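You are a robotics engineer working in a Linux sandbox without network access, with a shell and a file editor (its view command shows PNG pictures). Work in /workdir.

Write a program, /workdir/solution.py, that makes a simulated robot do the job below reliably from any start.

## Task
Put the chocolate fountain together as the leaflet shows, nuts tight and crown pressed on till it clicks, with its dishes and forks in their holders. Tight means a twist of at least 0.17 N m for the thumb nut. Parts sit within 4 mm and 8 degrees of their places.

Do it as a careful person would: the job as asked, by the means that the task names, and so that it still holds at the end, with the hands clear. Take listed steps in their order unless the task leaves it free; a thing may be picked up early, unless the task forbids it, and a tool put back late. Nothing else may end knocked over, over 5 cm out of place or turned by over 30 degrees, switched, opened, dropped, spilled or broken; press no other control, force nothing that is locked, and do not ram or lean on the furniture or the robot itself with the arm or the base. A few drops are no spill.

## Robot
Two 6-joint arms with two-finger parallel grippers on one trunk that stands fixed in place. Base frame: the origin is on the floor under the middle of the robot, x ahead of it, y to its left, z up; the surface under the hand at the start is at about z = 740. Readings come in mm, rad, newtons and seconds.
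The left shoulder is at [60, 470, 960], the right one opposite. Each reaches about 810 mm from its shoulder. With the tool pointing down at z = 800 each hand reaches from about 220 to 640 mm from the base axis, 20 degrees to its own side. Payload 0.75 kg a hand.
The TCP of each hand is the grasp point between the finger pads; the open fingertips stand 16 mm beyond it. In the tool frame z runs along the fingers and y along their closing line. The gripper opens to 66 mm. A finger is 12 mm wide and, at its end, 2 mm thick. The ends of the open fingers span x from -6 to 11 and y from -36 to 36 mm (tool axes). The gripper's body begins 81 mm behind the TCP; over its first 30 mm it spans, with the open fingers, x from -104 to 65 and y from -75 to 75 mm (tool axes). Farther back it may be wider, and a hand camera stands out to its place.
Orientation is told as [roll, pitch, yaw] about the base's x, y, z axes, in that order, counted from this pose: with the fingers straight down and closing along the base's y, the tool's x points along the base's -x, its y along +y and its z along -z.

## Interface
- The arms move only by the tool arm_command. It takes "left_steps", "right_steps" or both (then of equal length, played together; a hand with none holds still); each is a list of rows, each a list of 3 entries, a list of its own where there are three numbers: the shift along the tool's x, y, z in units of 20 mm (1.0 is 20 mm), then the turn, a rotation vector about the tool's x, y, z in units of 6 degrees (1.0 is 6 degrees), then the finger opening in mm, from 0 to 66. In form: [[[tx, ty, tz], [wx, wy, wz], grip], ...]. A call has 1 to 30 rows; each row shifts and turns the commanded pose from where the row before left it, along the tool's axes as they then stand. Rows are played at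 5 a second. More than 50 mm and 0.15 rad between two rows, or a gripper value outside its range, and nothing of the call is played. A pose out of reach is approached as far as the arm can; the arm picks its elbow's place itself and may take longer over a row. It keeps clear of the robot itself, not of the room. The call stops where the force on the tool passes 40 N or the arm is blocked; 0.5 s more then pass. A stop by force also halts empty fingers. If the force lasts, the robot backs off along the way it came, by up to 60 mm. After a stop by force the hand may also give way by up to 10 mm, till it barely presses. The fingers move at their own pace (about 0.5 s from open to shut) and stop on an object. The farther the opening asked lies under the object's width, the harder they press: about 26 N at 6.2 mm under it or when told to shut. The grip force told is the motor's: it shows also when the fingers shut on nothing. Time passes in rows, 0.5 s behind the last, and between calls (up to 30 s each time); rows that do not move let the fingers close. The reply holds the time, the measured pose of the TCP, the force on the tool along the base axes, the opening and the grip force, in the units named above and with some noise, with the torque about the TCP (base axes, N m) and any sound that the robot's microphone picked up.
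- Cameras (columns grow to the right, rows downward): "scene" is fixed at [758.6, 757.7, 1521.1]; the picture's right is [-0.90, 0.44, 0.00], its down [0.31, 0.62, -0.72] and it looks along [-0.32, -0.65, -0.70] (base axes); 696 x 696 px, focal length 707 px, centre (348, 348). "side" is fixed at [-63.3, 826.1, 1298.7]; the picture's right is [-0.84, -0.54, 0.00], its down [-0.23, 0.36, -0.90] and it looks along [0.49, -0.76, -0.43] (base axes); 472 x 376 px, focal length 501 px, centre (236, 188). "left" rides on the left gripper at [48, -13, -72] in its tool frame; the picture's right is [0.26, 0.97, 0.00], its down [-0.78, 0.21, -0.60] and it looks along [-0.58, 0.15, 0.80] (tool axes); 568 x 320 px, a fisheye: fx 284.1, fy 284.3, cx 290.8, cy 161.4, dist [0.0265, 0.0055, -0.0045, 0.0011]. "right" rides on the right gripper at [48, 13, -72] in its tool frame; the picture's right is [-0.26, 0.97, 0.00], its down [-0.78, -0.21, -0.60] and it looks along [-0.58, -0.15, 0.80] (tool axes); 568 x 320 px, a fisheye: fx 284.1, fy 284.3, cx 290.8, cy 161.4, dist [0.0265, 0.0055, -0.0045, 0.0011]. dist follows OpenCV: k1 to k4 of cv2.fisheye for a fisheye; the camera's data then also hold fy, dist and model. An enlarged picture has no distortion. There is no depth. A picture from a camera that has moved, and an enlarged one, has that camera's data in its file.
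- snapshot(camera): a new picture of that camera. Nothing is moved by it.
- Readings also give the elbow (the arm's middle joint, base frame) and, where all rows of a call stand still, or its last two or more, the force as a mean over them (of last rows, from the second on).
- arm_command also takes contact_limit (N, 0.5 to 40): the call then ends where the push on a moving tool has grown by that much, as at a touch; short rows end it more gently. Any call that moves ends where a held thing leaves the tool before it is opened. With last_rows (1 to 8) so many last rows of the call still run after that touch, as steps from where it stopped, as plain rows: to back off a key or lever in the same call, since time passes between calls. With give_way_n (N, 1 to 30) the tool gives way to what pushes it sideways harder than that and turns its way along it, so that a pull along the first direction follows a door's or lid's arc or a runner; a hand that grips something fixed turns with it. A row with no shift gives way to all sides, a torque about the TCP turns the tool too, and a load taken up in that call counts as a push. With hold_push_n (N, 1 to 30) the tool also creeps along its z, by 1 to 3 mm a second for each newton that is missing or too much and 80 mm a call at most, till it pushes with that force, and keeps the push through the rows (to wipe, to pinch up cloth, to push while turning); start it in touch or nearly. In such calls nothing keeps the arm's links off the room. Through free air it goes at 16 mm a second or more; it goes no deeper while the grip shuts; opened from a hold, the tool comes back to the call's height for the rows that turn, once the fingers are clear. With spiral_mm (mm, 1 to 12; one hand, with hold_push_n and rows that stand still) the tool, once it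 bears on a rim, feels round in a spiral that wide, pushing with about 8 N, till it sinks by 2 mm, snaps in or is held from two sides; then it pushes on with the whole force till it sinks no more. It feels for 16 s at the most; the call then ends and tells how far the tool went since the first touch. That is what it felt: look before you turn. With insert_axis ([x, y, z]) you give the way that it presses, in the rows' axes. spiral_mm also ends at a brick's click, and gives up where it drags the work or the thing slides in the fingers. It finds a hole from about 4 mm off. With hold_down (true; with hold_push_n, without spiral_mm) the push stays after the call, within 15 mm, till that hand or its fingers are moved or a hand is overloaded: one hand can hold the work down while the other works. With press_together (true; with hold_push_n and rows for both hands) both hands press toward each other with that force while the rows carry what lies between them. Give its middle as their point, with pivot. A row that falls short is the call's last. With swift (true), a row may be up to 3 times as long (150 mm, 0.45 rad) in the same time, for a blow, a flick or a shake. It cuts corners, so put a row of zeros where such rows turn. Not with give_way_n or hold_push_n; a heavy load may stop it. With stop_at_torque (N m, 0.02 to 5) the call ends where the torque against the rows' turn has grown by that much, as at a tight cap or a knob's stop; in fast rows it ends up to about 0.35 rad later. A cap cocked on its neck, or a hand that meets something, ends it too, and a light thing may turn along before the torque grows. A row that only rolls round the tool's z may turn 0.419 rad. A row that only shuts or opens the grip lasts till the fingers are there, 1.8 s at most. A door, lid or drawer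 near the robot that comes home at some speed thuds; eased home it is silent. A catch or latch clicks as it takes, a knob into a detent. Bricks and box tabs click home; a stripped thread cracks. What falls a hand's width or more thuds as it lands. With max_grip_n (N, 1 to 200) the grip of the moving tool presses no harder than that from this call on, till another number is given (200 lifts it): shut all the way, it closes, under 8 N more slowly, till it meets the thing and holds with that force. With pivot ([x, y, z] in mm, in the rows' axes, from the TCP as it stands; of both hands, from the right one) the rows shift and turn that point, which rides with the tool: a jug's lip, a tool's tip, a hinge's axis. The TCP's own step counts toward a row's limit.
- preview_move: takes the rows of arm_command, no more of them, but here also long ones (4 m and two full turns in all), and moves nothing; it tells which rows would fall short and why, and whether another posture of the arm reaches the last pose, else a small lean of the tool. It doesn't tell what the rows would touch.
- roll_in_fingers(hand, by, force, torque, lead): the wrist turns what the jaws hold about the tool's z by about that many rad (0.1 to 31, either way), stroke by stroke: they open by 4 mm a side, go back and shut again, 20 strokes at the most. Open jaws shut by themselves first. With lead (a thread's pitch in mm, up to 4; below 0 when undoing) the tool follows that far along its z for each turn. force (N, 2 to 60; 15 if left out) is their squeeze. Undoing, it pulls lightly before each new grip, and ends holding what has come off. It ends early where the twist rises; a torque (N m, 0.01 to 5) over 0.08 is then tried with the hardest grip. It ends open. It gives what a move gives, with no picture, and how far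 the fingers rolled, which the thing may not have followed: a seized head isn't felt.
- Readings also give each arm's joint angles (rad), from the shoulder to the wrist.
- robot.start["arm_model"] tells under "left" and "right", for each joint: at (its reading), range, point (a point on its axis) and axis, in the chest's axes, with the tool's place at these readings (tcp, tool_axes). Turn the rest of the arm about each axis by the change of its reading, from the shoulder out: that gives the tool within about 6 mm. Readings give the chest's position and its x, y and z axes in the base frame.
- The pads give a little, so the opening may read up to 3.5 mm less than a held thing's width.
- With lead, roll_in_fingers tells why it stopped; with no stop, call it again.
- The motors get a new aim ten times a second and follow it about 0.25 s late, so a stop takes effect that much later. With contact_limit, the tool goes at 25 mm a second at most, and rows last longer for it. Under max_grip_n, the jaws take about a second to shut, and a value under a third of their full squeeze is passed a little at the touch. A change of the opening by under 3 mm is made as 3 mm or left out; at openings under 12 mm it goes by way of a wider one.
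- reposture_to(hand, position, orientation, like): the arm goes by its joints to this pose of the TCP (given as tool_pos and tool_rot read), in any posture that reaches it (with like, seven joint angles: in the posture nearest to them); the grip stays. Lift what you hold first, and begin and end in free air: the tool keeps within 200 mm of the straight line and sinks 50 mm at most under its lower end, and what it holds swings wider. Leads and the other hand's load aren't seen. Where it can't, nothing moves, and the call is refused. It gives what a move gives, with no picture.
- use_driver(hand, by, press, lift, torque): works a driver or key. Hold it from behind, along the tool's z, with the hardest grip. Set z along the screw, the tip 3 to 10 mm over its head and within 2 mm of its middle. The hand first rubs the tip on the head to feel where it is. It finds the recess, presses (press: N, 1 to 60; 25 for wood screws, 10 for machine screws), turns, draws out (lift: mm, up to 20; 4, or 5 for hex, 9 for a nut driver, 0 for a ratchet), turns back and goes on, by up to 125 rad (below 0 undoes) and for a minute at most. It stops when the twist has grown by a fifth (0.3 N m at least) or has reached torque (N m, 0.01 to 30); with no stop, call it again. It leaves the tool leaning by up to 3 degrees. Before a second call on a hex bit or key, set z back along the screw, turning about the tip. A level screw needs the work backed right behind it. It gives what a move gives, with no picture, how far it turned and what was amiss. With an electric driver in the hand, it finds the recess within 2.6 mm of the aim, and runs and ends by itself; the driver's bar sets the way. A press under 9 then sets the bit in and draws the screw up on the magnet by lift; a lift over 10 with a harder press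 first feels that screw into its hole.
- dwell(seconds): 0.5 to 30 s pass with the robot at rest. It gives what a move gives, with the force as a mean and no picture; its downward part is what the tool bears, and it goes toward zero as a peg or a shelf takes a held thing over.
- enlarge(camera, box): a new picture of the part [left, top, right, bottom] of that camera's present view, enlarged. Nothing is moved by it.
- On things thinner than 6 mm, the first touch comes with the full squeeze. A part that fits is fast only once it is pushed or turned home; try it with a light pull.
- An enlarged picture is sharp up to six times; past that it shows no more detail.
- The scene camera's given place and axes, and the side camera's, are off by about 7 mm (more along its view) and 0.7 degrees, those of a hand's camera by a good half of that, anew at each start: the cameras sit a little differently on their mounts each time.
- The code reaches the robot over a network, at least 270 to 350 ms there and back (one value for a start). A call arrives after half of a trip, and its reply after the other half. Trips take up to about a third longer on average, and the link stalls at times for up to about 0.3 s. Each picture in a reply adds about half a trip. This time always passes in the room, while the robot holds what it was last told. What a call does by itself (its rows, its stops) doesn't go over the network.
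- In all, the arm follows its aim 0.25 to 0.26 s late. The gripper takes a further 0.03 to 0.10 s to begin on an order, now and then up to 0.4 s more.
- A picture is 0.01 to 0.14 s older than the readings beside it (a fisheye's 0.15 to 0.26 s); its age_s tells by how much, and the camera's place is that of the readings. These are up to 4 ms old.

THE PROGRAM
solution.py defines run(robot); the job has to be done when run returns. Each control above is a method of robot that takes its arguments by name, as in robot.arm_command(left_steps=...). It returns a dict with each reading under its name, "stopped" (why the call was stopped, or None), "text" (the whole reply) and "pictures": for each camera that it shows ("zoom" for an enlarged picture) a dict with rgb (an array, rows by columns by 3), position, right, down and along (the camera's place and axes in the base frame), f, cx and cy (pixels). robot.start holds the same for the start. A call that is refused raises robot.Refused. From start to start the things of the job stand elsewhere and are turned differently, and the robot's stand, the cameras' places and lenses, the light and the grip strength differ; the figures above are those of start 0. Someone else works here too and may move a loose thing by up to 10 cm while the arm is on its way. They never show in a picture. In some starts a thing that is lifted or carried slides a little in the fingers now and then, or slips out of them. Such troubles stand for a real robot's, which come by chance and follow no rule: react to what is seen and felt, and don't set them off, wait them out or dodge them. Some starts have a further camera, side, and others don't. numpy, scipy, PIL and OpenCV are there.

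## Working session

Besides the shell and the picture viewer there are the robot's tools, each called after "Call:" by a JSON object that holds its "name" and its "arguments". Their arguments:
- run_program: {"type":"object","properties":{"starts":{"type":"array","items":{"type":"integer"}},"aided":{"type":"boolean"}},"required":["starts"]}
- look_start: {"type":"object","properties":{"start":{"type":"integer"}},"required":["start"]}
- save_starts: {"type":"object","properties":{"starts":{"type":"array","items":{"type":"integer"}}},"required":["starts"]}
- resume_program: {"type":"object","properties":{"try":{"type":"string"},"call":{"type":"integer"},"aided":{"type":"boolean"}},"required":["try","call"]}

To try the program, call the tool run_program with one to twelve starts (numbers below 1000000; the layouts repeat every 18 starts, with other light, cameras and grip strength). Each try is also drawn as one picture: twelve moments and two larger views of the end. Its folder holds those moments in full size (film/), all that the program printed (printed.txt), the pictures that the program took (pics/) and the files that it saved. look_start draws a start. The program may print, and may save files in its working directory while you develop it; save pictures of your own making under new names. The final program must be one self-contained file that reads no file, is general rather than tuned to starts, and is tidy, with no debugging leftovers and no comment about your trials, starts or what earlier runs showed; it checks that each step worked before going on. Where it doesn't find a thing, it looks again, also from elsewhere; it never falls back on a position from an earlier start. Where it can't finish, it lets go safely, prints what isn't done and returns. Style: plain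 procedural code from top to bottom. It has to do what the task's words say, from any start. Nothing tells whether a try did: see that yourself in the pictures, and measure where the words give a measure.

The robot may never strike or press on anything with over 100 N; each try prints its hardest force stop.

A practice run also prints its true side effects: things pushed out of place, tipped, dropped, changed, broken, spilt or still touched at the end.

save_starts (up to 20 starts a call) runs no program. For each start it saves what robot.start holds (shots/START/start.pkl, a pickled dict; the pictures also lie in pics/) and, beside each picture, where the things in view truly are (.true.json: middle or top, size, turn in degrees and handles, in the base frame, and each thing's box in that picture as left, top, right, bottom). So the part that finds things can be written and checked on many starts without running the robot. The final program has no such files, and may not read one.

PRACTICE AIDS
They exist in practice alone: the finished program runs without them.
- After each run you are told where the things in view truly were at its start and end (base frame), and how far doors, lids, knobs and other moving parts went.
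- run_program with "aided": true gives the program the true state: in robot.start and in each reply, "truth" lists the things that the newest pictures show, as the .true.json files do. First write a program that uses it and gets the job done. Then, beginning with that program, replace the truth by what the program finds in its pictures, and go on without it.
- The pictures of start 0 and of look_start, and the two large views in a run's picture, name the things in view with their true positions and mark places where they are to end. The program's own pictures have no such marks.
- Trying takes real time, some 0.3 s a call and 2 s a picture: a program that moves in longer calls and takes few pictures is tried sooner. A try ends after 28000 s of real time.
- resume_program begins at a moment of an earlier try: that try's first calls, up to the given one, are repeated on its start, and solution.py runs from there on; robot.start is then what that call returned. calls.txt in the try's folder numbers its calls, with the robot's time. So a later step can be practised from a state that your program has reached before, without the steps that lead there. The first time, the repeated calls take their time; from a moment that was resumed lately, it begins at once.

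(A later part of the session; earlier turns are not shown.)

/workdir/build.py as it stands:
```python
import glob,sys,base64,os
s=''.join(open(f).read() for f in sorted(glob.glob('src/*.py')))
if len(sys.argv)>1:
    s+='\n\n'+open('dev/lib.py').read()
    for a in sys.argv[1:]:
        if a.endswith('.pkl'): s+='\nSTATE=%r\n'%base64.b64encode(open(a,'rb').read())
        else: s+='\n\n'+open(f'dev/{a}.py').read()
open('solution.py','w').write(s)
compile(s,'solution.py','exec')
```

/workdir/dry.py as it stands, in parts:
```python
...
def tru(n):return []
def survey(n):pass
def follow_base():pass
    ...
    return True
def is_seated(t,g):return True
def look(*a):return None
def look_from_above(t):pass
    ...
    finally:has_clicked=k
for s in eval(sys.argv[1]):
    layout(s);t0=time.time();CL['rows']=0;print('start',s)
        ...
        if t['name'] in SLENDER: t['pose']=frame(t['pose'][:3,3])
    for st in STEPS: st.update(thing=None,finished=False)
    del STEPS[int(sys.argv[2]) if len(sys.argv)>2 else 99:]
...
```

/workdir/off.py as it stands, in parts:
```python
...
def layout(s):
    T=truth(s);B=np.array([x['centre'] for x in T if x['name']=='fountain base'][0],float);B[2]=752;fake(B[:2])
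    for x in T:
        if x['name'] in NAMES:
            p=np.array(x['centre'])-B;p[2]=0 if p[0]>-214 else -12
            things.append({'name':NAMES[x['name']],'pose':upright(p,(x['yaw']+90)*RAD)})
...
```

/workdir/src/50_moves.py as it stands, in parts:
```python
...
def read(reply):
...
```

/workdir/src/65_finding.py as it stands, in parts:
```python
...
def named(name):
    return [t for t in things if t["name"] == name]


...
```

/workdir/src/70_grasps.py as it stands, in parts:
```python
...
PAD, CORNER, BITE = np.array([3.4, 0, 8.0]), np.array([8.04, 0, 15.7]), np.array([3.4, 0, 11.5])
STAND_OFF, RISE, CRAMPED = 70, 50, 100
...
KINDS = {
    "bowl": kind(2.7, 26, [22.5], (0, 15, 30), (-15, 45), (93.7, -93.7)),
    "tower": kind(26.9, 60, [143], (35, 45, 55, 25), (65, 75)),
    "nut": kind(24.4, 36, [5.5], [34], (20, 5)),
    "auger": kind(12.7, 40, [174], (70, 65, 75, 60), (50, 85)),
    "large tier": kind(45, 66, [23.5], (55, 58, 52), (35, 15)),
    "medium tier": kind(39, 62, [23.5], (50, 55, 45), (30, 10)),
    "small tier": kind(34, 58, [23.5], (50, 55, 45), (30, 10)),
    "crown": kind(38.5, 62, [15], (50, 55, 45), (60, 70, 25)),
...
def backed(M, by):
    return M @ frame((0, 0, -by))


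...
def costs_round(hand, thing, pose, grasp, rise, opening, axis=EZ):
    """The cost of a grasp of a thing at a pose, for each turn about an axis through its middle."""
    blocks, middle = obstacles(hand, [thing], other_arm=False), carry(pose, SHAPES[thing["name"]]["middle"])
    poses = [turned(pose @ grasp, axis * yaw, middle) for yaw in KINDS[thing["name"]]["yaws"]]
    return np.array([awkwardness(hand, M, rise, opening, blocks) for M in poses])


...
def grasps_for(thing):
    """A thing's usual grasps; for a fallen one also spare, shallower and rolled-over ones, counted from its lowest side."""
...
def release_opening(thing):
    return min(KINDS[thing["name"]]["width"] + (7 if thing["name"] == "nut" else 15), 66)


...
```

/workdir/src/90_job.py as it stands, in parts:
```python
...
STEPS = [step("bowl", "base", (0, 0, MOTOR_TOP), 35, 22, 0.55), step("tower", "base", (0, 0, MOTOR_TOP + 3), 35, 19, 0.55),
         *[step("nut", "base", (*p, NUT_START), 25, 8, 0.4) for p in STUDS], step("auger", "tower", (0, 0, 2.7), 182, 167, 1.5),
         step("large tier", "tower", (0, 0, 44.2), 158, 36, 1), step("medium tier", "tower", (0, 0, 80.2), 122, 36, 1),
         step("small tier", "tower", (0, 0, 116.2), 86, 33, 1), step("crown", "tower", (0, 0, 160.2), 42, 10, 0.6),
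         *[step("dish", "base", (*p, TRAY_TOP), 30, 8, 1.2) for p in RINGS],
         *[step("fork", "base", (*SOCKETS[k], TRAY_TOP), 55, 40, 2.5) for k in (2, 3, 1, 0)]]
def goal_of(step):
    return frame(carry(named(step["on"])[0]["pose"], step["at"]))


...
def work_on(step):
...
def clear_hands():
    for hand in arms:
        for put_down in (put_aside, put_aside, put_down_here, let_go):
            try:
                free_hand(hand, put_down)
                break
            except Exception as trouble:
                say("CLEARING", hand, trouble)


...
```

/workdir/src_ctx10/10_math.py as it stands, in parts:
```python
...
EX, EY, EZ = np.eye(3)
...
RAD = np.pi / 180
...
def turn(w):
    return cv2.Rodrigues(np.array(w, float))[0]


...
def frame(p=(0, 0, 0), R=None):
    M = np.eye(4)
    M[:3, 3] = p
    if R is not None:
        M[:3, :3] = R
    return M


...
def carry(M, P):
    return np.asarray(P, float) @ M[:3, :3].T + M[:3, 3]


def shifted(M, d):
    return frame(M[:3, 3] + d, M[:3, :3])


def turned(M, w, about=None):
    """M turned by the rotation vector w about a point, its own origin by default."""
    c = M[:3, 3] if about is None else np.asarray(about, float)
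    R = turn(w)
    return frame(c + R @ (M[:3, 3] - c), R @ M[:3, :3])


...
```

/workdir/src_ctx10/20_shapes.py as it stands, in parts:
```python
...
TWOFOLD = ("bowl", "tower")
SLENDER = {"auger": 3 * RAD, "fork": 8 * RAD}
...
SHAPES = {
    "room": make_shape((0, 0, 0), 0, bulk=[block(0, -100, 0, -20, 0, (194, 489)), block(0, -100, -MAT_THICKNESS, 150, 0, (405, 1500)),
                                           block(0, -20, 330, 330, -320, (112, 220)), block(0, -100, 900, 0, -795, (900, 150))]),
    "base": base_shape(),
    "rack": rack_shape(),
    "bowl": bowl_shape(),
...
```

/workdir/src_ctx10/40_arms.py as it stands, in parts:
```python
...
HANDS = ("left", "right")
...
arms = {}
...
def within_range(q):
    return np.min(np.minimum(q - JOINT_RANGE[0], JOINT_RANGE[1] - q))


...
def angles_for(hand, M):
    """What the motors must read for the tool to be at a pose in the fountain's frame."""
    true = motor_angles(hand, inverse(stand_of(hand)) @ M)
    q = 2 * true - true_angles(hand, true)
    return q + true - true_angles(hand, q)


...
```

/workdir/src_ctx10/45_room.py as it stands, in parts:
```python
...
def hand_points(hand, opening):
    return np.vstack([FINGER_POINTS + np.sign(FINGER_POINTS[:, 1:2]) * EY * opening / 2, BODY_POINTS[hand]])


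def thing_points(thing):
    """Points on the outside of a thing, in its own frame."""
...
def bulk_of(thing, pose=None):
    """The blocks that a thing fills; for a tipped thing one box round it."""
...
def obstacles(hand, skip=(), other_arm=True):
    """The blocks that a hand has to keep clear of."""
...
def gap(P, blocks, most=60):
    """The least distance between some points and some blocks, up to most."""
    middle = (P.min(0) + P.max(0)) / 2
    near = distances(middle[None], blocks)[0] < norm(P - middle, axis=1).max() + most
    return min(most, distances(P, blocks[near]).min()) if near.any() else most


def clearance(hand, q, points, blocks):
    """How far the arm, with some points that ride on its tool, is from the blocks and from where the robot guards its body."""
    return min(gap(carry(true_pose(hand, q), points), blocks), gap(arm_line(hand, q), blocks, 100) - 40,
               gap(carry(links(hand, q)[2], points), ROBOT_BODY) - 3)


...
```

```bash
cd /workdir && python3 - <<'EOF'
s=open('dry.py').read()
a=s.index('for s in eval(sys.argv[1])')
head=s[:a].replace('def survey(n):pass','def survey(*a):pass').replace("def is_seated(t,g):return True\n","")
open('drylib.py','w').write(head)
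open('dry.py','w').write("exec(open('drylib.py').read())\n"+s[a:])
EOF
cat > dry2.py <<'EOF'
exec(open('drylib.py').read())
LOGS=[]
def say(*a):
    if a[0] in('PLAN','TROUBLE','CLEARING'): LOGS.append(' '.join(str(x) for x in a[:5]).replace('PLAN ',''))
    if a[0]=='TROUBLE' and not isinstance(a[1],Trouble): raise a[1]
LIE={'tower':(94,20),'auger':(90,9),'crown':(84,19.5),'dish':(90,25.5),'fork':(93,3.6),'nut':(90,12.2),'small tier':(115,20),'large tier':(141,24),'medium tier':(131,22)}
def staged(s,k):
    layout(s)
    for t in things:
        if t['name'] in SLENDER: t['pose']=frame(t['pose'][:3,3])
    for st in STEPS: st.update(thing=None,finished=False)
    for st in STEPS[:k]:
        t=max([t for t in named(st['name']) if not t.get('done')],key=lambda t:t['pose'][1,3]*np.sign(st['at'][1] or 1))
        t.update(pose=goal_of(st),done=True,landmark=t['name'] in TWOFOLD)
    st=STEPS[k]
    return st,max([t for t in named(st['name']) if not t.get('done')],key=lambda t:t['pose'][1,3]*np.sign(st['at'][1] or 1))
rng=np.random.default_rng(int(sys.argv[3]) if len(sys.argv)>3 else 0)
for k in eval(sys.argv[1]):
    for n in range(int(sys.argv[2])):
        s=int(rng.integers(18));st,t=staged(s,k);name=st['name'];tilt,z=LIE[name]
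        while True:
            p=np.array([rng.uniform(-200,130),rng.uniform(-400,400),z]);yaw=rng.uniform(0,360)
            R=turn(EZ*yaw*RAD)@turn(EY*tilt*RAD);t['pose']=frame(p-R@SHAPES[name]['middle'],R)
            P=carry(t['pose'],thing_points(t))
            if gap(P,np.vstack([bulk_of(o) for o in things if o is not t]))>3 and P[:,0].min()>-230: break
        LOGS.clear();t0=time.time()
        for _ in range(2):
            try: work_on(st);break
            except Trouble as e: say('TROUBLE',e);clear_hands()
        print(s,name,p[:2].round(),round(yaw),'OK' if st['finished'] else 'FAIL','%.0fs'%(time.time()-t0),'|'.join(LOGS).replace(name,'')[:150],flush=True)
EOF
timeout 560 python3 dry2.py "[11,4,1]" 6
```

```text
15 fork [-111. -367.] 6 FAIL 45s TROUBLE no hand can bring the  to its place|TROUBLE no hand can bring the  to its place
11 fork [ 68. 330.] 218 FAIL 66s TROUBLE no hand can bring the  to its place|TROUBLE no hand can bring the  to its place
17 fork [-21. 348.] 294 FAIL 74s TROUBLE no hand can bring the  to its place|TROUBLE no hand can bring the  to its place
13 fork [  41. -259.] 311 FAIL 69s TROUBLE no hand can bring the  to its place|TROUBLE no hand can bring the  to its place
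0 fork [-159.  136.] 233 FAIL 101s TROUBLE no hand can bring the  to its place|TROUBLE no hand can bring the  to its place
9 fork [-40. 312.] 336 FAIL 63s TROUBLE no hand can bring the  to its place|TROUBLE no hand can bring the  to its place
9 auger [  8. 342.] 159 OK 2s  left direct 7.7
6 auger [  5. 396.] 342 FAIL 8s  left direct 7.7|TROUBLE the  does not go home|CLEARING left the  does not go home|CLEARING left the  does not go home|TROUBLE the  is not to be found
0 auger [ 35. 346.] 41 FAIL 7s  left direct 8.0|TROUBLE the  does not go home|CLEARING left the  does not go home|CLEARING left the  does not go home|TROUBLE the  is not to be found
8 auger [ 41. 342.] 348 FAIL 2s TROUBLE no hand can bring the  to its place|TROUBLE no hand can bring the  to its place
15 auger [ 85. 385.] 345 FAIL 2s TROUBLE no hand can bring the  to its place|TROUBLE no hand can bring the  to its place
0 auger [-151.  378.] 320 OK 2s  left direct 6.0
6 tower [-54. 345.] 15 FAIL 16s  left relay 5.1| left direct 0.8|TROUBLE the  does not go home|CLEARING left the  sits badly in the left hand|CLEARING left the  sits badly in the lef
14 tower [-31. 343.] 24 FAIL 20s  left relay 5.2| left direct 0.9|TROUBLE the  does not go home|CLEARING left the  sits badly in the left hand|CLEARING left the  sits badly in the lef
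8 tower [-120.  310.] 81 FAIL 35s  left relay 3.6| left direct 0.7|TROUBLE the  does not go home| left direct 0.6|TROUBLE the  does not go home
15 tower [-17. 248.] 202 FAIL 31s  left relay 5.1| left direct 0.7|TROUBLE the  does not go home| left direct 0.6|TROUBLE the  does not go home
```

```bash
cd /workdir && echo "def is_seated(t,g):return norm((t['pose']-g)[:3,3])<5" >> drylib.py && python3 - <<'EOF'
s=open('dry2.py').read()
open('dry2lib.py','w').write(s[:s.index('rng=np.random')])
open('dry2.py','w').write("exec(open('dry2lib.py').read())\n"+s[s.index('rng=np.random'):])
EOF
cat > t50.py <<'EOF'
exec(open('dry2lib.py').read())
st,t=staged(17,11);name='fork';tilt,z=LIE[name]
R=turn(EZ*294*RAD)@turn(EY*tilt*RAD);t['pose']=frame(np.array([-21,348,z])-R@SHAPES[name]['middle'],R)
print(carry(t['pose'],[(0,0,0),(0,0,130),(0,0,157)]))
spec=KINDS[name]
for rank,g in enumerate(grasps_for(t)):
    M=t['pose']@g
    take=costs_round('left',t,t['pose'],g,RISE,spec['opening'],t['pose'][:3,2])
    leave=costs_round('left',t,frame((-64,124,12)),g,55,release_opening(t))
    k=take.argmin();M=turned(M,t['pose'][:3,2]*spec['yaws'][k],carry(t['pose'],SHAPES[name]['middle']))
    print(rank,'take %.1f at %d'%(take.min(),spec['yaws'][k]/RAD),'leave %.1f'%leave.min(),carry(M,CORNER),M[:3,2])
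EOF
python3 t50.py
```

```text
[[-53.05 419.98   7.73]
 [ -0.24 301.38   0.93]
 [ 10.72 276.75  -0.49]]
0 take inf at 0 leave 0.5 [ -0.29 301.49  -1.24] [-0.3   0.68 -0.67]
1 take inf at 0 leave 0.7 [ -0.33 301.58  -3.14] [-0.23  0.52 -0.82]
2 take inf at 0 leave 0.7 [  5.34 288.85  -4.82] [-0.19  0.43 -0.88]
3 take inf at 0 leave 0.7 [  5.32 288.88  -5.45] [-0.16  0.36 -0.92]
4 take inf at 0 leave 0.8 [ -0.36 301.65  -4.72] [-0.16  0.36 -0.92]
5 take inf at 0 leave 0.9 [ -0.39 301.72  -6.04] [-0.08  0.17 -0.98]
6 take inf at 0 leave 0.5 [  2.24 295.81  -8.13] [-0.3   0.68 -0.67]
7 take inf at 0 leave 0.5 [  2.76 294.63  -8.46] [-0.23  0.52 -0.82]
8 take inf at 0 leave 0.5 [  8.67 281.36  -9.17] [-0.19  0.43 -0.88]
9 take inf at 0 leave 0.5 [  8.8  281.08  -9.07] [-0.16  0.36 -0.92]
10 take inf at 0 leave 0.6 [  3.11 293.85  -8.34] [-0.16  0.36 -0.92]
11 take inf at 0 leave 0.6 [  3.31 293.39  -7.81] [-0.08  0.17 -0.98]
12 take inf at 0 leave 0.5 [  1.22 298.09   2.11] [-0.3   0.68 -0.67]
13 take inf at 0 leave 0.6 [  0.84 298.96   0.96] [-0.23  0.52 -0.82]
14 take inf at 0 leave 0.7 [  6.29 286.71  -0.4 ] [-0.19  0.43 -0.88]
15 take inf at 0 leave 0.7 [  6.12 287.1   -0.85] [-0.16  0.36 -0.92]
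16 take inf at 0 leave 0.8 [  0.43 299.87  -0.11] [-0.16  0.36 -0.92]
17 take inf at 0 leave 0.9 [ -0.   300.84  -1.14] [-0.08  0.17 -0.98]
18 take inf at 0 leave 0.5 [  3.75 292.42  -4.79] [-0.3   0.68 -0.67]
19 take inf at 0 leave 0.5 [  3.93 292.01  -4.37] [-0.23  0.52 -0.82]
20 take inf at 0 leave 0.5 [  9.62 279.22  -4.76] [-0.19  0.43 -0.88]
21 take inf at 0 leave 0.5 [  9.59 279.29  -4.47] [-0.16  0.36 -0.92]
22 take inf at 0 leave 0.6 [  3.9  292.06  -3.74] [-0.16  0.36 -0.92]
23 take inf at 0 leave 0.6 [  3.7  292.52  -2.91] [-0.08  0.17 -0.98]
```

```bash
cd /workdir && sed -i "s/'fork':(93,3.6)/'fork':(88.5,4.9)/" dry2lib.py && timeout 570 python3 dry2.py "[11,1,4]" 7 1
```

```text
8 fork [ 114. -285.] 342 FAIL 55s TROUBLE no hand can bring the  to its place|TROUBLE no hand can bring the  to its place
9 fork [-156.  -78.] 73 FAIL 79s TROUBLE no hand can bring the  to its place|TROUBLE no hand can bring the  to its place
9 fork [124. 369.] 261 OK 44s  left relay 9.7| right direct 1.2
4 fork [ 103. -368.] 190 OK 8s  right direct 6.5
15 fork [-179.  113.] 307 FAIL 64s TROUBLE no hand can bring the  to its place|TROUBLE no hand can bring the  to its place
8 fork [-151.  256.] 246 OK 43s  left relay 6.8| right direct 1.1
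13 fork [-137.  242.] 69 OK 37s  left relay 6.9| right direct 1.1
14 tower [ 11. 244.] 347 FAIL 63s TROUBLE no hand can bring the  to its place|TROUBLE no hand can bring the  to its place
16 tower [-41. 316.] 152 OK 14s  left relay 8.0| left direct 1.0
2 tower [-135.  397.] 88 OK 11s  left relay 3.7| left direct 0.9
2 tower [-134.  391.] 273 OK 12s  left relay 3.8| left direct 0.6
4 tower [-37. 377.] 103 OK 12s  left relay 3.5| left direct 0.7
9 tower [-113.  279.] 218 OK 12s  left relay 4.3| left direct 0.9
13 tower [  51. -379.] 161 OK 78s  right relay 5.8| right direct 1.3
8 auger [ -43. -298.] 80 OK 2s  right direct 7.7
6 auger [ -0. 289.] 264 OK 5s  left direct 8.4
1 auger [-105.  226.] 90 OK 4s  left direct 6.5
10 auger [ 79. 351.] 8 FAIL 3s TROUBLE no hand can bring the  to its place|TROUBLE no hand can bring the  to its place
1 auger [ -81. -325.] 216 OK 2s  right direct 8.3
2 auger [-168.  193.] 234 OK 3s  left direct 6.4
1 auger [-47. 308.] 114 OK 3s  left direct 6.7
```

```bash
cd /workdir && cat > t50.py <<'EOF'
exec(open('dry2lib.py').read())
for s,k,p,yaw in ((8,11,(114,-285),342),(9,11,(-156,-78),73),(15,11,(-179,113),307),(10,4,(79,351),8),(14,1,(11,244),347)):
    st,t=staged(s,k);name=st['name'];tilt,z=LIE[name]
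    R=turn(EZ*yaw*RAD)@turn(EY*tilt*RAD);t['pose']=frame(np.array([*p,z])-R@SHAPES[name]['middle'],R)
    print(name,p,yaw,'base',-arms['left']['stand'][:2,3])
    spec=KINDS[name]
    for hand in HANDS:
        blocks=obstacles(hand,[t],False);rows=[]
        for rank,g in enumerate(grasps_for(t)):
            for y in spec['yaws']:
                M=turned(t['pose']@g,t['pose'][:3,2]*y,carry(t['pose'],SHAPES[name]['middle']))
                if M[2,2]<-0.5:
                    Q=[angles_for(hand,X) for X in (M,backed(M,70),shifted(M,50*EZ))]
                    m=min(within_range(q) for q in Q);c=min(clearance(hand,q,hand_points(hand,spec['opening']),blocks) for q in Q)
                    rows.append((min(m*30,c),rank,round(y/RAD),round(m,2),round(c,1),Q[0].round(2).tolist()))
        for r in sorted(rows)[::-1][:2]: print('  ',hand,r[1:])
EOF
python3 t50.py
```

```text
fork (114, -285) 342 base [515.  30.]
   left (23, 55, np.float64(-0.35), np.float64(-3.4), [-1.0, 1.45, 0.2, 0.73, 2.17, 2.58])
   left (23, 50, np.float64(-0.35), np.float64(-4.6), [-0.99, 1.44, 0.2, 0.65, 2.13, 2.56])
   right (23, 45, np.float64(-0.26), np.float64(-7.9), [0.08, 1.35, 0.42, 0.81, 1.27, -3.02])
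   right (23, 50, np.float64(-0.28), np.float64(-8.8), [0.06, 1.34, 0.49, 0.92, 1.24, -3.13])
fork (-156, -78) 73 base [515. -20.]
   left (23, 350, np.float64(0.17), np.float64(0.1), [-1.04, 0.98, 0.96, 0.04, 0.99, 0.83])
   left (17, 350, np.float64(0.18), np.float64(-0.1), [-1.03, 0.97, 1.0, 0.04, 0.97, -2.3])
   right (17, 350, np.float64(0.23), np.float64(-0.1), [1.01, 0.92, 1.09, -0.21, 1.2, -0.16])
   right (17, 345, np.float64(0.24), np.float64(-1.4), [1.05, 0.91, 1.13, -0.3, 1.18, -0.08])
fork (-179, 113) 307 base [515.  30.]
   left (17, 5, np.float64(0.35), np.float64(0.3), [-0.91, 0.8, 1.33, 0.1, 1.13, -0.04])
   left (17, 10, np.float64(0.35), np.float64(0.1), [-0.95, 0.8, 1.33, 0.19, 1.14, -0.13])
   right (17, 15, np.float64(0.03), np.float64(-1.4), [1.07, 1.12, 0.71, -0.0, 1.03, 1.97])
   right (23, 15, np.float64(0.02), np.float64(-1.4), [1.08, 1.13, 0.68, -0.0, 1.05, -1.16])
auger (79, 351) 8 base [515.  30.]
   left (23, 345, np.float64(-0.35), np.float64(0.1), [-0.03, 1.37, 0.2, -0.27, 1.62, 2.97])
   left (23, 330, np.float64(-0.35), np.float64(-4.3), [0.05, 1.4, 0.2, -0.53, 1.59, 3.08])
   right (23, 345, np.float64(-0.35), np.float64(-2.3), [0.97, 1.37, 0.2, -0.11, 1.83, -2.31])
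   right (23, 330, np.float64(-0.35), np.float64(-1.2), [1.0, 1.39, 0.2, -0.29, 2.01, -2.32])
tower (11, 244) 347 base [515. -20.]
   left (23, 345, np.float64(-0.35), np.float64(3.2), [-0.35, 1.37, 0.2, -0.31, 1.87, 2.99])
   left (23, 330, np.float64(-0.35), np.float64(-3.1), [-0.28, 1.4, 0.2, -0.54, 1.84, 3.08])
   right (23, 345, np.float64(-0.35), np.float64(-7.9), [0.87, 1.37, 0.2, 0.19, 1.95, -1.98])
   right (23, 330, np.float64(-0.35), np.float64(-9.0), [0.89, 1.39, 0.2, 0.09, 2.16, -1.94])
```

```bash
cd /workdir && grep -l "left the tool" runs/*/printed.txt runs/*/log.txt 2>/dev/null | tr '\n' ' '; echo; for d in runs/037_start* runs/035* runs/036* runs/012*; do echo "$d $(grep -c PLAN $d/printed.txt) $(grep -h 'PLAN\|TROUBLE' $d/printed.txt | awk '/PLAN/{p=$3} /TROUBLE/{print p":"$3" "$4" "$5" "$6" "$7" "$8}' | tr '\n' ';' | cut -c1-220)"; done
```

```text
runs/018_start0/printed.txt runs/030_start0/printed.txt runs/032_start0/printed.txt runs/037_start105/printed.txt runs/037_start26/printed.txt runs/037_start45/printed.txt runs/037_start46/printed.txt runs/037_start58/printed.txt runs/037_start65/printed.txt runs/037_start77/printed.txt runs/040_start122/printed.txt runs/040_start124/printed.txt runs/038_start5/log.txt runs/040_start122/log.txt runs/040_start124/log.txt 
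runs/037_start105 1 bowl:the left arm was stopped in;bowl:the bowl is not where it;bowl:the bowl is not to be;bowl:the bowl is not to be;
runs/037_start20 17 
runs/037_start24 2 bowl:the bowl is not seen in;bowl:the bowl is not where it;bowl:there is no free way for;
runs/037_start26 10 bowl:the left arm was stopped in;bowl:the bowl is not where it;medium:the right arm was stopped in;medium:the right arm was stopped in;
runs/037_start39 9 auger:the right arm was stopped in;auger:there is no free way for;auger:there is no free way for;auger:there is no free way for;
runs/037_start45 17 fork:the right arm was stopped in;fork:the fork is not to be;fork:the fork is not to be;fork:the fork is not to be;
runs/037_start46 14 auger:the right arm was out of;dish:the left arm was stopped in;dish:the dish is not to be;dish:the dish is not to be;
runs/037_start58 16 small:the right arm was stopped in;fork:the fork is not where it;fork:the fork is not where it;fork:the fork is not where it;
runs/037_start65 2 bowl:the bowl is not where it;bowl:the left arm was stopped in;bowl:the bowl is not where it;bowl:there is no free way for;
runs/037_start77 5 bowl:the bowl is not where it;nut:the right arm was stopped in;nut:the right nut does not run;nut:the right nut does not run;
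runs/037_start85 18 bowl:the bowl is not where it;
runs/037_start97 17 fork:the left arm did not get;fork:the fork is not where it;fork:the fork is not where it;fork:the fork is not where it;
runs/035_start1 17 
runs/035_start8 7 nut:the left hand has missed the;nut:the left arm did not get;nut:the left hand has missed the;nut:the left arm did not get;
runs/036_start8 0 
runs/012_start1 0 
runs/012_start11 0 
runs/012_start12 0 
runs/012_start13 0 
runs/012_start17 0 
runs/012_start3 0 
runs/012_start6 0 
runs/012_start8 0 
runs/012_start9 0 
```

```bash
cd /workdir && for s in 105 26 45 46 58 65 77; do echo "== $s"; grep -B3 "left the tool" runs/037_start$s/printed.txt | grep -v "^--" | cut -c1-170 | tail -7; done 2>/dev/null | head -60
```

```text
== 105
[112] miss [ 0.88 -1.01  0.76] width 1.5
[115] held bowl left o14 0.84 n112 [ 66.18 359.93  45.82] lean [ 0.06 -1.82] yaw 128.20
   TEXT ['heard: thud'] ['heard']
[120] TROUBLE the left arm was stopped in row 16 (left hand): the held thing left the tool; the commanded pose is now the measured one
== 26
[102] close bowl left o12 0.90 n167 [ 80.86 327.59  -1.37] lean [0.22 0.09] yaw 20.89
[105] close bowl left o13 0.83 n120 [ 80.67 327.18  -1.7 ] lean [0.26 0.16] yaw 20.98
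[111] miss [0.89 0.54 0.23] width 1.8
[114] TROUBLE the left arm was stopped in row 9 (left hand): the held thing left the tool; the commanded pose is now the measured one
== 45
[1738] swing fork scene o247 0.41 n168 [140.55   4.43  10.38] lean [-1.42 -5.53] yaw -2.25
[1738] swing fork side o248 0.41 n168 [140.55   4.43  10.38] lean [-1.42 -5.53] yaw -2.25
   TEXT ['stops so far: 1'] ['stops so far']
While clearing the right hand: the right arm was stopped in row 6 (right hand): the held thing left the tool; the commanded pose is now the measured one
== 46
[1515] miss [-0.21  0.77 -1.04] width 49.8
[1519] held dish left o212 0.73 n271 [-181.39  -68.56   50.27] lean [-0.37  0.12] yaw -0.28
   TEXT ['heard: thud, thud'] ['heard']
[1524] TROUBLE the left arm was stopped in row 10 (left hand): the held thing left the tool; the commanded pose is now the measured one
== 58
[1347] close small tier right o170 0.91 n222 [-145.57 -260.44   -0.46] lean [-0.1  -0.01] yaw -3.67
[1354] miss [1.19 0.41 0.67] width 33.8
[1358] held small tier right o171 0.84 n190 [-141.49 -259.52   49.82] lean [-0.92 -0.16] yaw -3.96
[1361] TROUBLE the right arm was stopped in row 6 (right hand): the held thing left the tool; the commanded pose is now the measured one
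== 65
[128] close bowl left o16 0.94 n146 [-10.   381.99  -0.87] lean [-0.04  0.12] yaw 159.26
[137] miss [-0.22 -0.19 -0.33] width 1.8
[140] held bowl left o17 0.84 n138 [-18.9  382.81  43.85] lean [ 0.35 -1.2 ] yaw 155.92
[144] TROUBLE the left arm was stopped in row 6 (left hand): the held thing left the tool; the commanded pose is now the measured one
== 77
[984] stroke [ 0.38  0.14 -0.37] [-1.5  -1.82 -0.17] w 23.8 lag 25.1 tw 0.21 []
[985] screw nut right o107 0.86 n189 [ -3.49 -57.4   79.92] lean [ 0.03 -0.01] yaw -0.00
[990] stroke [-2.18  0.4  -0.54] [-2.43  3.26 -0.64] w 21.8 lag 48.0 tw 0.19 []
[995] TROUBLE the right arm was stopped in row 6 (right hand): the held thing left the tool; the commanded pose is now the measured one
```

```bash
cd /workdir
python3 build.py inject
```

```text
(no output)
```

Call:
{"name": "resume_program", "arguments": {"try": "040_start110", "call": 896, "aided": true}}

```text
start 110: the program ran to its end; ended at 2272 s after 117 calls; force stops 0; side effects: none; picture: runs/043_start110/film.png
truly, at the start (base frame, mm): fountain bowl middle [595.0, 357.0, 770.0], turned 102.0 degrees; fountain tower middle [357.0, 308.0, 837.0], turned 103.0 degrees; fountain auger middle [660.0, -30.0, 845.0], turned -90.0 degrees; large fountain tier middle [595.0, -280.0, 769.0], turned -90.0 degrees; medium fountain tier middle [401.0, -383.0, 769.0], turned 45.0 degrees; small fountain tier middle [388.0, -219.0, 769.0], turned 101.0 degrees; sprinkle dish middle [364.0, -12.0, 770.0], turned -175.0 degrees; sprinkle dish middle [380.0, -100.0, 770.0], turned 77.0 degrees; dipping fork middle [659.0, 208.0, 831.0], turned -90.0 degrees; dipping fork middle [661.0, 153.0, 831.0], turned -90.0 degrees; dipping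 fork middle [659.0, 88.0, 831.0], turned -90.0 degrees; dipping fork middle [659.0, 28.0, 831.0], turned -90.0 degrees; thumb nut middle [442.0, 292.0, 759.0], turned -80.0 degrees; thumb nut middle [450.0, 363.0, 759.0], turned 79.0 degrees; fountain crown middle [316.0, 68.0, 775.0], turned -98.0 degrees; fountain base middle [515.0, 30.0, 798.0], turned -90.0 degrees
truly, at the end (base frame, mm): fountain bowl middle [500.0, 34.0, 840.0], turned 92.0 degrees; fountain tower middle [500.0, 34.0, 910.0], turned 92.0 degrees; large fountain tier middle [501.0, 35.0, 886.0], turned -74.0 degrees; medium fountain tier middle [500.0, 35.0, 922.0], turned -28.0 degrees; small fountain tier middle [500.0, 34.0, 958.0], turned 12.0 degrees; sprinkle dish middle [498.0, 186.0, 782.0], turned 111.0 degrees; sprinkle dish middle [504.0, -118.0, 782.0], turned 123.0 degrees; dipping fork middle [564.0, 215.0, 770.0], turned -34.0 degrees; dipping fork middle [663.0, 155.0, 831.0], turned -97.0 degrees; dipping fork middle [659.0, 85.0, 831.0], turned -97.0 degrees; dipping fork middle [659.0, 25.0, 831.0], turned -97.0 degrees; thumb nut middle [502.0, -23.0, 837.0], turned -35.0 degrees; thumb nut middle [499.0, 89.0, 837.0], turned -70.0 degrees; fountain crown middle [500.0, 34.0, 1008.0], turned -3.0 degrees
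[1720] dropped fork
[2047] no hand can bring the fork to its place
[2084] no hand can bring the fork to its place
step 11 given up
[2084] no hand can bring the fork to its place
[2084] no hand can bring the fork to its place
step 12 given up
[2084] no hand can bring the fork to its place
[2084] no hand can bring the fork to its place
step 13 given up
[2084] no hand can bring the fork to its place
[2084] no hand can bring the fork to its place
step 14 given up
```

```bash
cd /workdir && cut -c1-200 runs/043_start110/log.txt | grep -v "^   TEXT" | sed -n 4,36p; ls runs/043_start110/ov | tr '\n' ' '
```

```text
[1633] PLAN fork left relay 2.2 [164.87 174.48   0.26] [ -64. -124.   12.]
[1690] close fork left o3 0.82 n104 [165.26 174.16  -0.01] lean [-2.38 -4.3 ] yaw -0.71
[1693] close fork left o4 0.79 n107 [165.71 174.21  -0.64] lean [-2.39 -4.45] yaw -0.79
[1699] miss [-0.46 -0.83 -0.36] width 10.8
[1705] held fork left o5 0.90 n96 [164.6  171.24  55.42] lean [-0.39  0.23] yaw -1.06
[1713] swing fork scene o6 0.88 n148 [-134.19  228.21  109.91] lean [1.06 0.33] yaw 54.74
[1713] swing fork side o7 0.88 n148 [-134.19  228.21  109.91] lean [1.06 0.33] yaw 54.74
[1718] DROP fork [-89.56  18.02 148.5 ] lean [ 0.41 -0.07] yaw 31.30
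[1720] TROUBLE dropped fork
[1720]   at ('left', array([-1.05,  0.37,  1.3 ,  0.51,  0.83, -0.82]), array([-92.  , -35.87, 294.51]), array([ 1.3, -1.3,  0.1]), 31.9) ('right', array([-0.05, -0.45,  1.85,  0.  ,  1.5 , -0.  ]), a
[1729] BASE 0.79 666 [ 0.  0. -0.] lean [-0. -0.] yaw -0.00
[1729] TRUTH fork [([564.0, 215.0, 770.0], 90, -34.0), ([663.0, 155.0, 831.0], 5, -97.0), ([659.0, 85.0, 831.0], 5, -97.0), ([659.0, 25.0, 831.0], 5, -97.0)]
[1729] TRUTH fork [([564.0, 215.0, 770.0], 90, -34.0), ([663.0, 155.0, 831.0], 5, -97.0), ([659.0, 85.0, 831.0], 5, -97.0), ([659.0, 25.0, 831.0], 5, -97.0)]
[1729] CHECKPOINT lost924 call 924
[1739] TILE fork [-89.    17.93   0.  ] ['0.82 n74', '0.73 n77', '0.58 n137', '0.72 n60'] [15, 16, 17]
[1750] fallen fork left o8 0.50 n226 [-88.56 165.81  -0.72] lean [ -0.39 -57.28] yaw -0.36
[1750] fallen close fork left o9 0.32 n96 [-88.38 168.44  -0.8 ] lean [ -1.94 -57.21] yaw -1.90
[1750] fallen fork left o10 0.50 n160 [-90.41 175.63   2.51] lean [  2.78 -57.13] yaw 2.75
[1750] fallen close fork left o11 0.29 n53 [-92.4  176.26   1.61] lean [  5.04 -57.06] yaw 5.03
[1776] TILE fork [-209.     17.93    0.  ] ['0.43 n149', '0.41 n153', '0.41 n158', '0.40 n162'] [19, 20, 21]
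[1786] fallen fork left o12 0.43 n253 [-196.13   52.85   -7.69] lean [-0.99 57.24] yaw 0.94
[1786] fallen close fork left o13 0.40 n84 [-192.18   51.14   -5.69] lean [-2.37 57.24] yaw 2.36
[1786] fallen fork left o14 0.39 n257 [-192.78  176.94   -0.15] lean [ -3.74 -57.16] yaw -3.80
[1786] fallen close fork left o15 0.39 n92 [-193.12  173.93   -0.39] lean [ -3.02 -57.19] yaw -3.11
[1810] TILE fork [ -89.   -102.07    0.  ] ['0.82 n51', '0.51 n111', '0.52 n85'] [23, 24, 25]
[1820] fallen fork right o16 0.80 n66 [-85.74   2.74   0.96] lean [  0.55 -57.29] yaw 0.55
[1820] fallen close fork right o17 0.83 n22 [-84.38   1.87   0.35] lean [ -0.12 -57.3 ] yaw -0.12
[1820] fallen fork right o18 0.68 n54 [ -91.13 -149.62   -1.06] lean [ 4.82 57.06] yaw -4.81
[1820] fallen close fork right o19 0.47 n11 [ -92.63 -147.5    -1.95] lean [ 6.57 56.91] yaw -6.58
[1842] TILE fork [-89.   137.93   0.  ] ['0.67 n83', '0.60 n73', '0.44 n163'] [27, 28, 29]
[1852] fallen fork left o20 0.56 n199 [-87.3  176.73  -1.82] lean [ -1.34 -57.25] yaw -1.31
[1852] fallen close fork left o21 0.39 n79 [-84.91 178.52  -3.63] lean [ -2.88 -57.13] yaw -2.82
[1852] fallen fork left o22 0.50 n172 [-90.86  13.04   6.46] lean [ 2.72 57.2 ] yaw -2.74
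001_scene_lean.jpg 002_side_lean.jpg 003_left_close.jpg 004_left_close.jpg 005_left_held.jpg 006_scene_swing.jpg 007_side_swing.jpg 008_left_fallen.jpg 009_left_fallen_close.jpg 010_left_fallen.jpg 011_left_fallen_close.jpg 012_left_fallen.jpg 013_left_fallen_close.jpg 014_left_fallen.jpg 015_left_fallen_close.jpg 016_right_fallen.jpg 017_right_fallen_close.jpg 018_right_fallen.jpg 019_right_fallen_close.jpg 020_left_fallen.jpg 021_left_fallen_close.jpg 022_left_fallen.jpg 023_left_fallen_close.jpg 024_left_fallen.jpg 025_left_fallen_close.jpg 026_left_fallen.jpg 027_left_fallen_close.jpg 028_right_fallen.jpg 029_right_fallen_close.jpg 030_right_fallen.jpg 031_right_fallen_close.jpg 032_left_fallen.jpg 033_left_fallen_close.jpg 034_left_fallen.jpg 035_left_fallen_close.jpg 036_left_fallen.jpg 037_left_fallen_close.jpg 
```

```bash
cd /workdir && for d in shots/*; do ls $d/pics | grep -q side || echo -n "$d noside "; done; ls shots | tr '\n' ' '; grep -v "^   TEXT" runs/043_start110/log.txt | grep -A3 -B3 SURVEYED | cut -c1-200; python3 build.py full
```

```text
[2026] TILE fork [ 31.   137.93   0.  ] ['0.73 n144', '0.65 n139', '0.49 n157', '0.41 n184'] [46, 47, 48]
[2047] fallen fork left o36 0.68 n218 [112.87 242.07  15.3 ] lean [-32.71 -47.04] yaw -35.14
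[2047] fallen close fork left o37 0.74 n88 [111.1  245.32  18.01] lean [-32.29 -47.33] yaw -34.87
[2047] SURVEYED fork [([159.0, -7.0, 79.0], 0), ([161.0, 53.0, 79.0], 0), ([162.0, 113.0, 79.0], 0), ([68.0, 177.0, 15.0], 90)]
[2047] TROUBLE no hand can bring the fork to its place
[2047]   at ('left', array([-0.09,  0.45,  1.62, -0.69,  0.98,  1.55]), array([ 36.01, 286.71, 139.79]), array([ 0.6, -0.5, -1.6]), 65.9) ('right', array([-0.05, -0.45,  1.85,  0.  ,  1.5 ,  0.  ]), a
[2084] BASE 0.80 665 [-0. -0. -0.] lean [-0. -0.] yaw -0.00
```

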